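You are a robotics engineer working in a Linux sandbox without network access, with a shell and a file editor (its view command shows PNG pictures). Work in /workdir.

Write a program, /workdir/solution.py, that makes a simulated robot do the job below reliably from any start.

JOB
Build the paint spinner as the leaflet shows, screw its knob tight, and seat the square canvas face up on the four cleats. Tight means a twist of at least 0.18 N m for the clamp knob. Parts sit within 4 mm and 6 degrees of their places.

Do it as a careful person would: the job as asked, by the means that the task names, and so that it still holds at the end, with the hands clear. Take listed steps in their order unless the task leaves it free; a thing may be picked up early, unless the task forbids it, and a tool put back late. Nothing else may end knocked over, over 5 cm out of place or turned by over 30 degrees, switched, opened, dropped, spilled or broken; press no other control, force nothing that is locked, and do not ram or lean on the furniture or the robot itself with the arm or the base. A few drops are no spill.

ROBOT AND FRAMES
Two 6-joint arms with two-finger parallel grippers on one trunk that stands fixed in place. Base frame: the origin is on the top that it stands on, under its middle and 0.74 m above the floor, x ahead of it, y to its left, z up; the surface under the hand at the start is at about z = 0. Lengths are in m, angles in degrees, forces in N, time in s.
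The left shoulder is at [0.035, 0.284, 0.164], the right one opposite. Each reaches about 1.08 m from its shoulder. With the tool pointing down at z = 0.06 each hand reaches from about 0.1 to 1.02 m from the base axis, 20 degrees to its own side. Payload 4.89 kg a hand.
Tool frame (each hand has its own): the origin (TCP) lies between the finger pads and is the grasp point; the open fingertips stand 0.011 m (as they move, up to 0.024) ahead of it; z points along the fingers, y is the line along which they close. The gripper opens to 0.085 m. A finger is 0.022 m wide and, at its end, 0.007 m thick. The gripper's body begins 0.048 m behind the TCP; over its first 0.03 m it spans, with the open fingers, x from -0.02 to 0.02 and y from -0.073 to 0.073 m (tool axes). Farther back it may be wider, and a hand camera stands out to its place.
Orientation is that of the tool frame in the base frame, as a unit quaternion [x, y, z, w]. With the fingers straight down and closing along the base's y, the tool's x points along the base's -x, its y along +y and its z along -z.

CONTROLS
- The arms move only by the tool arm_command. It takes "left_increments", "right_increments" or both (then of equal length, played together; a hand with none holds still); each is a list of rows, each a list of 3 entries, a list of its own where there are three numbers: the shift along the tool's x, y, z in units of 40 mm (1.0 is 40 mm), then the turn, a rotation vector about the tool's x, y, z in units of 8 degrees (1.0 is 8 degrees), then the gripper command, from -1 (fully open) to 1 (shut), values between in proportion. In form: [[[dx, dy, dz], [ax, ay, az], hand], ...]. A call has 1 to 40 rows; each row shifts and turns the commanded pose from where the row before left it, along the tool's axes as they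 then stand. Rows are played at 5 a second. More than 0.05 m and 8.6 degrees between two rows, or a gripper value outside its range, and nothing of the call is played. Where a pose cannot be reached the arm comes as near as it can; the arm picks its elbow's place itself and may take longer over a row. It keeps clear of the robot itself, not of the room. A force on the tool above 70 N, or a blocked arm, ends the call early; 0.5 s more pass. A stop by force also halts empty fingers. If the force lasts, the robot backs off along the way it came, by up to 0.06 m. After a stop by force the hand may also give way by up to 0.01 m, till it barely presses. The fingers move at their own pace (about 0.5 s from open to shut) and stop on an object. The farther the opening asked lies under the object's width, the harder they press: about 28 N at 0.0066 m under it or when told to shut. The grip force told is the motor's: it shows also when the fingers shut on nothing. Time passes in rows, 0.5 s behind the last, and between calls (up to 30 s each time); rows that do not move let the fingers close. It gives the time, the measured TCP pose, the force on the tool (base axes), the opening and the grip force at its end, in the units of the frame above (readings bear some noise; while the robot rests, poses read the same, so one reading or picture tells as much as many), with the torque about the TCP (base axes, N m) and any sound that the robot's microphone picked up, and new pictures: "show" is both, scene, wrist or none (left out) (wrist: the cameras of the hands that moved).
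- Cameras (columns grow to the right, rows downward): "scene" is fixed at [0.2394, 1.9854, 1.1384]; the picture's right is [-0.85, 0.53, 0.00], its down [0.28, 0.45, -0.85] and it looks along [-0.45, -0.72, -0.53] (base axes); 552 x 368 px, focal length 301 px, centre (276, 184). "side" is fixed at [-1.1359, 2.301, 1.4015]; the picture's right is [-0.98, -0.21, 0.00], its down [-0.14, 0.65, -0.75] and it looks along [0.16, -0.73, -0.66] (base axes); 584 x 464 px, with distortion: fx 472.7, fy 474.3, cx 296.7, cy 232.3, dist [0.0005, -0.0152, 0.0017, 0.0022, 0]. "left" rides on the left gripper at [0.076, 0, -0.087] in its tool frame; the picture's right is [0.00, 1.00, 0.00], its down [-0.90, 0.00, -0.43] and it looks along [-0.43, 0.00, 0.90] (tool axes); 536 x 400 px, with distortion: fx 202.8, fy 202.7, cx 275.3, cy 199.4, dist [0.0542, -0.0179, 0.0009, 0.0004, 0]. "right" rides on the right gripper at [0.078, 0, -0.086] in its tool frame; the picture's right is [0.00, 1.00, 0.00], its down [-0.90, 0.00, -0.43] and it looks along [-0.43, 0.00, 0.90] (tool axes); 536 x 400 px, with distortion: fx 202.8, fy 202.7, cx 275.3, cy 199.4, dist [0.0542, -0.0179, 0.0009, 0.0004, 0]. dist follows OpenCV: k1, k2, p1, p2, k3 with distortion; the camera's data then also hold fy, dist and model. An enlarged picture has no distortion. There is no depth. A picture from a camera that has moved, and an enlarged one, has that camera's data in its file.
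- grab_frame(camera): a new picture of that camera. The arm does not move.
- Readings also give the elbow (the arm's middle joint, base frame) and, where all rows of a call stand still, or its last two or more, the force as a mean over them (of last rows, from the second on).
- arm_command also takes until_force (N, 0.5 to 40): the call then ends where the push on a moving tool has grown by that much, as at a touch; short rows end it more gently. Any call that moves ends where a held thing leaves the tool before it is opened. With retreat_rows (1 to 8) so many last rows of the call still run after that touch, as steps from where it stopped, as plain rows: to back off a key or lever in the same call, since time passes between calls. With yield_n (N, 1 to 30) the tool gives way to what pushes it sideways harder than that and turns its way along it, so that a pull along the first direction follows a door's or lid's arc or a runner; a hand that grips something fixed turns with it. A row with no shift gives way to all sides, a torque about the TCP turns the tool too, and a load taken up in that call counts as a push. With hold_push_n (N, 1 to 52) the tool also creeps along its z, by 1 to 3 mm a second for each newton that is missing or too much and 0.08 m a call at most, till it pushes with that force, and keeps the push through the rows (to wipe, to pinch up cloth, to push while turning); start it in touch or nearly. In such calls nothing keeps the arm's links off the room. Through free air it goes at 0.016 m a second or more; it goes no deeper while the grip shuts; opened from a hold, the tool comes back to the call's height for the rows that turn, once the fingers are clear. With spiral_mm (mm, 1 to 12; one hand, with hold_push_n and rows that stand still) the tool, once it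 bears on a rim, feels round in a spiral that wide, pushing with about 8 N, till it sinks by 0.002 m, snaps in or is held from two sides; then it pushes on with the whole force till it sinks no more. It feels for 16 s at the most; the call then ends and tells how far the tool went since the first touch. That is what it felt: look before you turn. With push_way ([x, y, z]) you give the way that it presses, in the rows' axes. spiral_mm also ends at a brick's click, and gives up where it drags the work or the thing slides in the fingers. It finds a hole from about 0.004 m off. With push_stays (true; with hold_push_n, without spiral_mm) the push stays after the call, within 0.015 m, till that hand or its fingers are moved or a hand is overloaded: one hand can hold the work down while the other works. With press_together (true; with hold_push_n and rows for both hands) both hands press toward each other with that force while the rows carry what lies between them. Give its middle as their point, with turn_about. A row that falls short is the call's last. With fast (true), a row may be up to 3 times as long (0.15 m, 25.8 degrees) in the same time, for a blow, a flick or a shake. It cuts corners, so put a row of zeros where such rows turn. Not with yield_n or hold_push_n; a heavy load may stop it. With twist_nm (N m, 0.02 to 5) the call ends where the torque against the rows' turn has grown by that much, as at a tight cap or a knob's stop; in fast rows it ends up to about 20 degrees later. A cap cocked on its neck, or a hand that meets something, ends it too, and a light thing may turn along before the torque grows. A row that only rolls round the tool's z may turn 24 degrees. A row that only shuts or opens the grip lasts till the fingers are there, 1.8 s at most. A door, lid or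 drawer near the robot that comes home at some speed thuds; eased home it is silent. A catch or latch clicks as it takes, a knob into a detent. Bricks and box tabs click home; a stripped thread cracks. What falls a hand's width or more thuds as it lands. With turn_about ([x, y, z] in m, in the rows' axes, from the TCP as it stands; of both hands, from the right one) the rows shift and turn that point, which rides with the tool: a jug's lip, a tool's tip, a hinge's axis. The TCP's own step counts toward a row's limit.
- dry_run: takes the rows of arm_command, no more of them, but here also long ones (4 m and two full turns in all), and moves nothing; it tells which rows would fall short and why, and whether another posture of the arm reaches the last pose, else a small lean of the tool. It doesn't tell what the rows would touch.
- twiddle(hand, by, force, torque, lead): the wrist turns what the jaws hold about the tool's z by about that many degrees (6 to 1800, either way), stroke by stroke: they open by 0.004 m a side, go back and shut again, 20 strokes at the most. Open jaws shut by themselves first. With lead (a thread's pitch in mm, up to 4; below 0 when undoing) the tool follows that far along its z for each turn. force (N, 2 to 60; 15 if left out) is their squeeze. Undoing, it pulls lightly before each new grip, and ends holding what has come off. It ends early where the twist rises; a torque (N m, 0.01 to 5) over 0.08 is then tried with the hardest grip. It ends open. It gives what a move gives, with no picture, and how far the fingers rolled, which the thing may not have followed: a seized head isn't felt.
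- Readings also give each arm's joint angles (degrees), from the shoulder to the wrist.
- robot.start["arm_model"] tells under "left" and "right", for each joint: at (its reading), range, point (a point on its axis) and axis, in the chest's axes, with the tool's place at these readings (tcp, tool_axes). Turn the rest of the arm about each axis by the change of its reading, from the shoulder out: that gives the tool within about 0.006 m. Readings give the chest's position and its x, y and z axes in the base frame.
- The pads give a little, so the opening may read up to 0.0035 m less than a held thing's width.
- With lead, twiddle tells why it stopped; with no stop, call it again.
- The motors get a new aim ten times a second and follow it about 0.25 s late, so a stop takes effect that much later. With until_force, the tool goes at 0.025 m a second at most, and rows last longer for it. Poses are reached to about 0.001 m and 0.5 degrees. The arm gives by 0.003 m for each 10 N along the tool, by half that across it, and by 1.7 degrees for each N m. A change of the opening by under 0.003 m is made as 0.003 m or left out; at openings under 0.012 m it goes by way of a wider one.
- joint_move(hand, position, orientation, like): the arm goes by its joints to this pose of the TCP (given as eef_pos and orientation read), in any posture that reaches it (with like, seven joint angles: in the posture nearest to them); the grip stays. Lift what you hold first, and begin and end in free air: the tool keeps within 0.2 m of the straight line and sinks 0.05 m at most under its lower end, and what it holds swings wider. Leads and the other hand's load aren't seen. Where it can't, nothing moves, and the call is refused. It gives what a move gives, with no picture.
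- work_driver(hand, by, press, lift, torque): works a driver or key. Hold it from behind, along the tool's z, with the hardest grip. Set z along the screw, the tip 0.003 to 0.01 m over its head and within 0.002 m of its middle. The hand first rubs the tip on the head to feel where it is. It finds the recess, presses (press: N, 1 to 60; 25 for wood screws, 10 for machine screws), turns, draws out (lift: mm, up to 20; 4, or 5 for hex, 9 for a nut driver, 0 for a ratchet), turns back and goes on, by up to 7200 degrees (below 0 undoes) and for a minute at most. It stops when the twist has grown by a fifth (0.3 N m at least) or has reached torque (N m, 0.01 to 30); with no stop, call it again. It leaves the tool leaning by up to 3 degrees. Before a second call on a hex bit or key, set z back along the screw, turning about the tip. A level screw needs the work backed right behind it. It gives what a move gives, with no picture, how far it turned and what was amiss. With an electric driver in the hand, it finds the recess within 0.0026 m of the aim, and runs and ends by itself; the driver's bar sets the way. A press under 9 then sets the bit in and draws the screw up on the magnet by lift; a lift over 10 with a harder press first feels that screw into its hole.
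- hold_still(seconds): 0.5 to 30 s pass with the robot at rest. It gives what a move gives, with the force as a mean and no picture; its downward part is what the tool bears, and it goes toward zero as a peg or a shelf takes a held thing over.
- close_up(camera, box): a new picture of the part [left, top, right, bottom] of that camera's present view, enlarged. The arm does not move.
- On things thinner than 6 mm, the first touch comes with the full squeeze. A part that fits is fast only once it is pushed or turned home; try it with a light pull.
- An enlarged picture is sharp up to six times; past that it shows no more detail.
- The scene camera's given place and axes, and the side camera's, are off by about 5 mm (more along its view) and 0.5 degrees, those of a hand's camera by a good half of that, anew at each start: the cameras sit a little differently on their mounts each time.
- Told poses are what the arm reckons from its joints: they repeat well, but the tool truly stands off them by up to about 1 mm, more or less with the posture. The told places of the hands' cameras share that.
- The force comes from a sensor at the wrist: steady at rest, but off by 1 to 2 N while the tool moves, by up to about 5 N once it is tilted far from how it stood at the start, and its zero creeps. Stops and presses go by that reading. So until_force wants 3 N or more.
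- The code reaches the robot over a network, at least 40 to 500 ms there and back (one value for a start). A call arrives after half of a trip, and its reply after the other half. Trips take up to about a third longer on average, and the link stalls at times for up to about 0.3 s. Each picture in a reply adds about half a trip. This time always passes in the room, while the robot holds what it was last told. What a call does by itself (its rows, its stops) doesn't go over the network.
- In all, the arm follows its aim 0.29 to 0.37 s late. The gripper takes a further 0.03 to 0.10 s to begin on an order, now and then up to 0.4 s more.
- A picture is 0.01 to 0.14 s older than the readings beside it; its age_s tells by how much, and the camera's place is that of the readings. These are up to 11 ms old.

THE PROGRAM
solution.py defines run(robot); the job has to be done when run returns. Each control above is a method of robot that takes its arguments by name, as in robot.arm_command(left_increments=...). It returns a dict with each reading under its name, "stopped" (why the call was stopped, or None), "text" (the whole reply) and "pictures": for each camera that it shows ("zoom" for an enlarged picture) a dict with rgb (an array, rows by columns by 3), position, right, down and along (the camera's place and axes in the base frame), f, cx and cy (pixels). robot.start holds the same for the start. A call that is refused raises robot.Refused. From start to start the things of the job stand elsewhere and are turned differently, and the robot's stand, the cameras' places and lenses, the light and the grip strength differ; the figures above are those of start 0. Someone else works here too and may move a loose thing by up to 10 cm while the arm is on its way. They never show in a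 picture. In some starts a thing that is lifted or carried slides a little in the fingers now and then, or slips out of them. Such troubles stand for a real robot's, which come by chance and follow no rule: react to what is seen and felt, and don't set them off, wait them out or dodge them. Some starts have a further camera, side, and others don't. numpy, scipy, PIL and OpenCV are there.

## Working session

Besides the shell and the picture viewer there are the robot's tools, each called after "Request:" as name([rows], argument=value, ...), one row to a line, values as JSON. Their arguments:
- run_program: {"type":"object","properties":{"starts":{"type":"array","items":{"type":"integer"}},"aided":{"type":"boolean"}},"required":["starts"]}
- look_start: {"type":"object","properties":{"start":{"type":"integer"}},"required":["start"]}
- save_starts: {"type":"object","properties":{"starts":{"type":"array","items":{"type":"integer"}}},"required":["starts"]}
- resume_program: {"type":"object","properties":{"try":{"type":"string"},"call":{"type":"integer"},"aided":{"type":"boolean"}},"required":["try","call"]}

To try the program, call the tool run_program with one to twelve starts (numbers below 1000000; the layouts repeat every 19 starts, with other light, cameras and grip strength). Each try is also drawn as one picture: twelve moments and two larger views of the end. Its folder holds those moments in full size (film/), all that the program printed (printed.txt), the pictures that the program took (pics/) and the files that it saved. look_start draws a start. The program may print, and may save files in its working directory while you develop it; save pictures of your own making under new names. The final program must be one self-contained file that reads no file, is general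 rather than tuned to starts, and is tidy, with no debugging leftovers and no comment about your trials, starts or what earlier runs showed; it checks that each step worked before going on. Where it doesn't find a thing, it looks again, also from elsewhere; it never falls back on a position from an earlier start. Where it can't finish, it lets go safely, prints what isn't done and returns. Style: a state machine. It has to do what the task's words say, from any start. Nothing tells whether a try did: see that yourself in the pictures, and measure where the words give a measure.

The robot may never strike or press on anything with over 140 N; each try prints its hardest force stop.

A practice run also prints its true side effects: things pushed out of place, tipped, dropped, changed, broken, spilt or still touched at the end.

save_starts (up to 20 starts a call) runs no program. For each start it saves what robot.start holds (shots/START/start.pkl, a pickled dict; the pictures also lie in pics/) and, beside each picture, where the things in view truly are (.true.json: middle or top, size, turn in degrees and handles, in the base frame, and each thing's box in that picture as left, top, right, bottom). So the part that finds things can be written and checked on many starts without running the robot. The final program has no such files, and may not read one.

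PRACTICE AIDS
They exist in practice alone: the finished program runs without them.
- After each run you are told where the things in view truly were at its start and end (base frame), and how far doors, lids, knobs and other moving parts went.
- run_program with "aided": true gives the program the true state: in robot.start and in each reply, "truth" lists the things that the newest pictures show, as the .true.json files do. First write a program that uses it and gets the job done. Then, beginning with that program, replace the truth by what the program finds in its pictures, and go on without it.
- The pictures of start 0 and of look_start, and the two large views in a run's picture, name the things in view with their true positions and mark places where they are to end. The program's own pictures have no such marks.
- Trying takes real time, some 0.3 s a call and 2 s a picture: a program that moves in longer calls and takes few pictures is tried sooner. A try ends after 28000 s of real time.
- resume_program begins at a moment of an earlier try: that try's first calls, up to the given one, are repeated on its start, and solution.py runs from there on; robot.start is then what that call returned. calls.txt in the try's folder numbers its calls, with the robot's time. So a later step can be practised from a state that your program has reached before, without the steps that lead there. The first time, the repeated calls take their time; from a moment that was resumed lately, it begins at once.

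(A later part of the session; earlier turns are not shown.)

```bash
cd /workdir; ls; wc -l src/*.py; cat build.sh
```

```text
build.sh
dev
keep
pics
runs
shots
solution.py
src
start0
tools
   138 src/a_head.py
   277 src/b_arm.py
   139 src/c_cam.py
   256 src/d_shapes.py
   117 src/e_fit.py
   379 src/f_scene.py
   478 src/g_plan.py
   310 src/h_pilot.py
   570 src/i_job.py
  2664 total
#!/bin/sh
# ./build.sh [dev] [extra files]
cd /workdir
if [ "$1" = dev ]; then shift; cat src/*.py dev/rec.py dev/trace.py "$@" > solution.py; else cat src/*.py > solution.py; fi
python3 -c "import ast;ast.parse(open('solution.py').read())" && wc -l solution.py
```

```bash
cd /workdir; cat src/a_head.py src/b_arm.py
```

```text
"""Builds the paint spinner of the leaflet, tightens its knob and seats the canvas on the cleats.

Poses are 4 x 4 matrices in the base frame, lengths are in metres, angles in degrees.  A part's own
frame has its origin in the middle of its underside and z pointing up, as it sits in the spinner.
"""
import collections
import contextlib
import enum
import functools
import itertools
from typing import NamedTuple

import cv2
import numpy as np
from scipy.optimize import least_squares
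from scipy.spatial import ConvexHull
from scipy.spatial.distance import cdist
from scipy.spatial.transform import Rotation

MM = 0.001
UP = np.array([0.0, 0.0, 1.0])


class Trouble(Exception):
    """A step did not work out."""


class Balked(Trouble):
    """The robot would not make a move, or not all of it."""


# ---------------------------------------------------------------------------------------- geometry

def first(items):
    return items[0]


def unit(v):
    v = np.asarray(v, float)
    return v / np.maximum(np.linalg.norm(v, axis=-1, keepdims=True), 1e-12)


def norm(v):
    return float(np.linalg.norm(v))


def pose(position=(0, 0, 0), rotation=np.eye(3)):
    result = np.eye(4)
    result[:3, :3], result[:3, 3] = rotation, position
    return result


def inverse(t):
    return pose(-t[:3, :3].T @ t[:3, 3], t[:3, :3].T)


def apply(t, points):
    return np.asarray(points, float) @ t[:3, :3].T + t[:3, 3]


def shifted(t, by):
    return pose(t[:3, 3] + by, t[:3, :3])


def turn(vector):
    """The rotation matrix of a rotation vector given in degrees."""
    return cv2.Rodrigues(np.radians(np.asarray(vector, float)))[0]


def turn_vector(rotation):
    return Rotation.from_matrix(rotation).as_rotvec(degrees=True)


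def heading(azimuth):
    return np.array([np.cos(np.radians(azimuth)), np.sin(np.radians(azimuth)), 0.0])


def azimuth_of(v):
    return float(np.degrees(np.arctan2(v[1], v[0])))


def angle_between(a, b):
    return float(np.degrees(np.arccos(np.clip(unit(a) @ unit(b), -1, 1))))


def swing(a, b):
    """The shortest rotation that takes direction a to direction b."""
    axis = np.cross(a, b)
    return turn(unit(axis if norm(axis) > 1e-9 else (1, 0, 0)) * angle_between(a, b))


def is_near(a, b, distance, angle):
    change = inverse(a) @ b
    return norm(change[:3, 3]) < distance and norm(turn_vector(change[:3, :3])) < angle


def divide(waypoints, step):
    """The poses that lead straight from waypoint to waypoint, in steps of this length and 8 degrees at most."""
    poses = []
    for last, goal in zip(waypoints, waypoints[1:]):
        shift, spin = goal[:3, 3] - last[:3, 3], turn_vector(last[:3, :3].T @ goal[:3, :3])
        count = max(1, int(np.ceil(max(norm(shift) / step, norm(spin) / 8) - 1e-6)))
        poses += [pose(last[:3, 3] + shift * k, last[:3, :3] @ turn(spin * k)) for k in np.arange(1, count + 1) / count]
    return poses


def wrap(angle, period=360.0):
    return (angle + period / 2) % period - period / 2


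def upright(position, yaw=0.0):
    return pose(position, turn((0, 0, yaw)))


def quarter_turns(t):
    return [t @ upright((0, 0, 0), yaw) for yaw in range(0, 360, 90)]


def tilt_of(t):
    return angle_between(t[:3, 2], UP)


def is_face_up(t):
    return tilt_of(t) < 55


def is_face_down(t):
    return tilt_of(t) > 125


def yaw_of(t):
    return azimuth_of(t[:3, 0])


def tool_down(yaw=0.0, pitch=0.0):
    """Fingers down, the camera looking toward `yaw`; `pitch` swings the fingertips that way too."""
    return turn((0, 0, yaw)) @ turn((0, -pitch, 0)) @ np.diag([-1.0, 1.0, -1.0])


# -------------------------------------------------------------------------------------------- arms

FULL_OPENING = 0.085
JOINTS = (0, 1, 3, 4, 5, 6)         # of the seven that are told, the third does not move


def fingertip_reach(opening):
    """How far the fingertips stand ahead of the TCP; they swing forward as they close."""
    return float(np.interp(opening, (0, 0.015, 0.03, 0.045, 0.06, 0.072, 0.085),
                           (0.024, 0.0243, 0.0237, 0.022, 0.0192, 0.016, 0.0112)))


class Kinematics:
    """Closed-form model of one six-joint arm, with its lengths taken from the robot's arm model."""

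    def __init__(self, model, chest):
        points, axes = np.array(model["point"]) + chest, np.array(model["axis"])
        across = axes[1]
        self.side = -np.sign(axes[0][2])
        self.base = points[0]
        self.upper = norm(np.cross(points[3] - points[1], across))
        self.fore = norm(np.cross(points[4] - points[3], across))
        self.offset = abs((points[5] - points[0]) @ across)
        self.wrist = abs((points[6] - points[5]) @ axes[5])
        self.hand = abs((np.array(model["tcp"]) + chest - points[5]) @ axes[6])
        self.limits = np.array(model["range"])[list(JOINTS)]

    def _plane(self, swivel):
        ahead = heading(-self.side * swivel)
        return ahead, self.side * np.array([ahead[1], -ahead[0], 0.0])

    def _chain(self, q):
        ahead, inward = self._plane(q[0])
        lift, bend, pitch, roll = np.radians([q[1], q[1] + q[2], q[1] + q[2] - q[3], q[4]])
        elbow = self.base + self.upper * (np.cos(lift) * UP + np.sin(lift) * ahead)
        wrist = elbow + self.fore * (np.cos(bend) * UP + np.sin(bend) * ahead)
        link = np.cos(pitch) * ahead - np.sin(pitch) * UP
        along = np.cos(roll) * inward - np.sin(roll) * (np.cos(pitch) * UP + np.sin(pitch) * ahead)
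        return inward, elbow, wrist, link, along

    def forward(self, q):
        inward, _, wrist, link, along = self._chain(q)
        x = turn(-self.side * q[5] * along) @ -link
        position = wrist + self.offset * inward + self.wrist * link + self.hand * along
        return pose(position, np.column_stack([x, np.cross(along, x), along]))

    def solve(self, tool, branch=1, margin=4.0):
        """Joint angles with the elbow up and the fifth joint of the sign `branch`, or None."""
        along = tool[:3, 2]
        centre = tool[:3, 3] - self.hand * along - self.base
        radius = norm(centre[:2])
        if radius < self.offset + 0.03:
            return None
        swivel = wrap(-self.side * azimuth_of(centre) - np.degrees(np.arcsin(self.offset / radius)))
        ahead, inward = self._plane(swivel)
        pitch = np.arctan2(-branch * along @ ahead, -branch * along[2])
        link = np.cos(pitch) * ahead - np.sin(pitch) * UP
        wrist = centre - self.wrist * link
        out, up = wrist @ ahead, wrist[2]
        cosine = (out ** 2 + up ** 2 - self.upper ** 2 - self.fore ** 2) / (2 * self.upper * self.fore)
        if abs(cosine) > 0.985:
            return None
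        bend = np.arccos(cosine)
        lift = np.arctan2(out, up) - np.arctan2(self.fore * np.sin(bend), self.upper + self.fore * cosine)
        roll = branch * np.arccos(np.clip(along @ inward, -1, 1))
        last = -self.side * np.arctan2(link @ tool[:3, 1], -link @ tool[:3, 0])
        q = np.r_[swivel, np.degrees([lift, bend, lift + bend - pitch, roll, last])]
        q[3] = self.limits[3, 0] + (q[3] - self.limits[3, 0]) % 360
        within = np.all(q > self.limits[:, 0] + margin) and np.all(q < self.limits[:, 1] - margin)
        return q if within else None

    def spheres(self, q):
        """The links as rows of (x, y, z, radius): those up to the elbow, and those beyond it."""
        inward, elbow, wrist, link, along = self._chain(q)
        second = wrist + self.offset * inward
        third = second + self.wrist * link

        def rods(*ends):
            return np.vstack([np.c_[np.linspace(a, b, n), np.full(n, r)] for a, b, n, r in ends])

        inner = rods((self.base * (1, 1, 0), self.base + 0.02 * UP, 5, 0.068),
                     (self.base, self.base + 0.16 * inward, 5, 0.064),
                     (self.base + 0.138 * inward, elbow + 0.138 * inward, 11, 0.054),
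                     (elbow, elbow + 0.16 * inward, 4, 0.064))
        outer = rods((elbow, wrist, 11, 0.045), (wrist - 0.02 * inward, second, 5, 0.043),
                     (second - 0.025 * link, third, 4, 0.043), (third - 0.025 * along, third + 0.14 * along, 6, 0.043))
        return inner, outer


class Arm:
    """One arm: its readings, the pose that it was last told, and its basic moves."""

    def __init__(self, rig, name):
        self.rig, self.name = rig, name
        start = rig.robot.start
        self.model = Kinematics(start["arm_model"][name], np.array(start["chest position"]))
        self.aim = self.tool
        self.opening = self.width
        self.load = None            # the part in the fingers
        self.grip = None            # its pose in the tool frame
        self.camera = Camera(self, start["pictures"][name])

    def _reading(self, key):
        return self.rig.readings[f"{self.name}_{key}"]

    @property
    def tool(self):
        return pose(self._reading("eef_pos"), Rotation.from_quat(self._reading("orientation")).as_matrix())

    @property
    def joints(self):
        return np.array(self._reading("joint angles"))[list(JOINTS)]

    @property
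    def branch(self):
        return 1 if self.joints[4] >= 0 else -1

    @property
    def force(self):
        return np.array(self.rig.readings.get(f"{self.name}_mean force", self._reading("contact_force")))

    @property
    def width(self):
        return self._reading("width")

    @property
    def other(self):
        return next(arm for arm in self.rig.arms if arm is not self)

    def rows(self, poses):
        jaws = float(np.clip(1 - 2 * self.opening / FULL_OPENING, -1, 1))
        steps = [inverse(a) @ b for a, b in zip([self.aim] + poses, poses)]
        return [[(s[:3, 3] / 0.04).tolist(), (turn_vector(s[:3, :3]) / 8).tolist(), jaws] for s in steps]

    def move(self, *waypoints, step=0.03, **options):
        """Goes straight from waypoint to waypoint; tells whether something stopped the tool."""
        return self.rig.play({self: divide([self.aim, *waypoints], step)}, **options)

    def glide(self, *waypoints, step=0.03):
        """A move through free air, which nothing should stop."""
        if self.move(*waypoints, step=step):
            raise Trouble(f"the {self.name} arm was stopped on its way")
        self._rein_in(0.001, 0.5)

    def _rein_in(self, slack, angle_slack):
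        """Keeps the reckoned aim within the given slack of where the tool is read to be."""
        shift = self.tool[:3, 3] - self.aim[:3, 3]
        spin = turn_vector(self.tool[:3, :3] @ self.aim[:3, :3].T)
        shift, spin = shift * (np.abs(shift) > slack), spin * (np.abs(spin) > angle_slack)
        shift, spin = shift - 0.3 * slack * np.sign(shift), spin - 0.3 * angle_slack * np.sign(spin)
        self.aim = pose(self.aim[:3, 3] + shift, turn(spin) @ self.aim[:3, :3])
        return bool(shift.any() or spin.any())

    def settle(self, goal, step=0.015):
        """Goes to a pose in free air as exactly as the arm's steps allow."""
        for _ in range(3):
            if self.move(goal, goal, goal, step=step):
                raise Trouble(f"the {self.name} arm was stopped on its way")
            if not self._rein_in(0.00065, 0.4):
                break

    def swing_to(self, tool, joints):
        """Goes by the joints, as it must where the wrist passes through its straight posture."""
        reply = self.rig.call("joint_move", hand=self.name, position=tool[:3, 3].tolist(),
                              orientation=Rotation.from_matrix(tool[:3, :3]).as_quat().tolist(),
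                              like=np.insert(joints, 2, 0.0).tolist())
        self.aim = self.tool
        self.check_load()
        if reply["stopped"]:
            raise Trouble(f"the {self.name} arm was stopped on its way")

    def jaws(self, opening):
        self.opening = opening
        self.move(self.aim)

    def feel(self, goal):
        """Takes one small step and gives the force that bears on the tool once it rests."""
        self.move(*[goal] * 5)
        return self.force

    @contextlib.contextmanager
    def as_if_holding(self, part, grip):
        self.load, self.grip = part, grip
        try:
            yield
        finally:
            self.load = None

    def check_load(self):
        if self.load is not None and self.width < 0.004:
            raise Trouble(f"the {self.load.name} slipped out of the fingers")


class Rig:
    """The robot with its newest readings."""

    def __init__(self, robot):
        self.robot = robot
        self.readings = robot.start
        self.left, self.right = self.arms = [Arm(self, "left"), Arm(self, "right")]

    def call(self, control, **arguments):
        try:
            reply = getattr(self.robot, control)(**arguments)
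        except self.robot.Refused as refusal:
            raise Balked(f"{control} was refused: {refusal}") from None
        if "left_eef_pos" in reply:
            self.readings = reply
            for arm in self.arms:
                if arm.load:
                    arm.load.pose = arm.tool @ arm.grip
        return reply

    def play(self, paths, **options):
        """Moves each arm through its poses, both in step; tells whether something stopped them."""
        for start in range(0, max(map(len, paths.values())), 40):
            chunks = {arm: path[start:start + 40] for arm, path in paths.items()}
            rows = {f"{arm.name}_increments": arm.rows(chunk) for arm, chunk in chunks.items()}
            reply = self.call("arm_command", **rows, **options)
            short = "out of reach" in reply["text"]
            for arm, chunk in chunks.items():
                arm.aim = arm.tool if reply["stopped"] or short or "yield_n" in options else chunk[-1]
                arm.check_load()
            if short:
                raise Balked("a pose is out of reach")
            if reply["stopped"]:
                return True
        return False


class Pair:
    """Both hands, shut and with their cameras outward, moved like one tool midway between their fingertips."""

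    # A hand's tool frame, as seen from its fingertips' inner edge
    HAND = pose(rotation=turn((0, -10, 0))) @ pose((0.011, 0, -fingertip_reach(0)))

    def __init__(self, arms, aim, spread):
        self.sides = dict(zip(arms, np.copysign(1, aim[1, 1]) * np.array([1, -1])))
        self.rig, self.aim, self.spread = arms[0].rig, aim, spread

    def hands(self, tool, spread):
        return {arm: tool @ upright((0, side * spread / 2, 0), 90 * side) @ self.HAND
                for arm, side in self.sides.items()}

    @property
    def tool(self):
        return shifted(self.aim, np.mean([(arm.tool - arm.aim)[:3, 3] for arm in self.sides], axis=0))

    @property
    def squeeze(self):
        return sum(side * arm.force for arm, side in self.sides.items()) @ self.aim[:3, 1] / 2

    def _play(self, tools, spreads, **options):
        hands = [self.hands(tool, spread) for tool, spread in zip(tools, spreads)]
        try:
            return self.rig.play({arm: [hand[arm] for hand in hands] for arm in self.sides}, **options)
        finally:
            tips = [arm.aim @ inverse(self.HAND) @ upright((0, 0, 0), -90 * side) for arm, side in self.sides.items()]
            across = tips[1][:3, 3] - tips[0][:3, 3]
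            self.aim, self.spread = shifted(tips[0], across / 2), norm(across)

    def spread_to(self, spread):
        self._play([self.aim] * 12, np.linspace(self.spread, spread, 12))

    def move(self, *waypoints, step, **options):
        tools = divide([self.aim, *waypoints], step)
        return self._play(tools, [self.spread] * len(tools), **options)

    def glide(self, *waypoints, step=0.008):
        if self.move(*waypoints, step=step):
            raise Trouble("the arms were stopped on their way")

    def feel(self, goal):
        self.glide(*[goal] * 5)
        return sum(arm.force for arm in self.sides)
```

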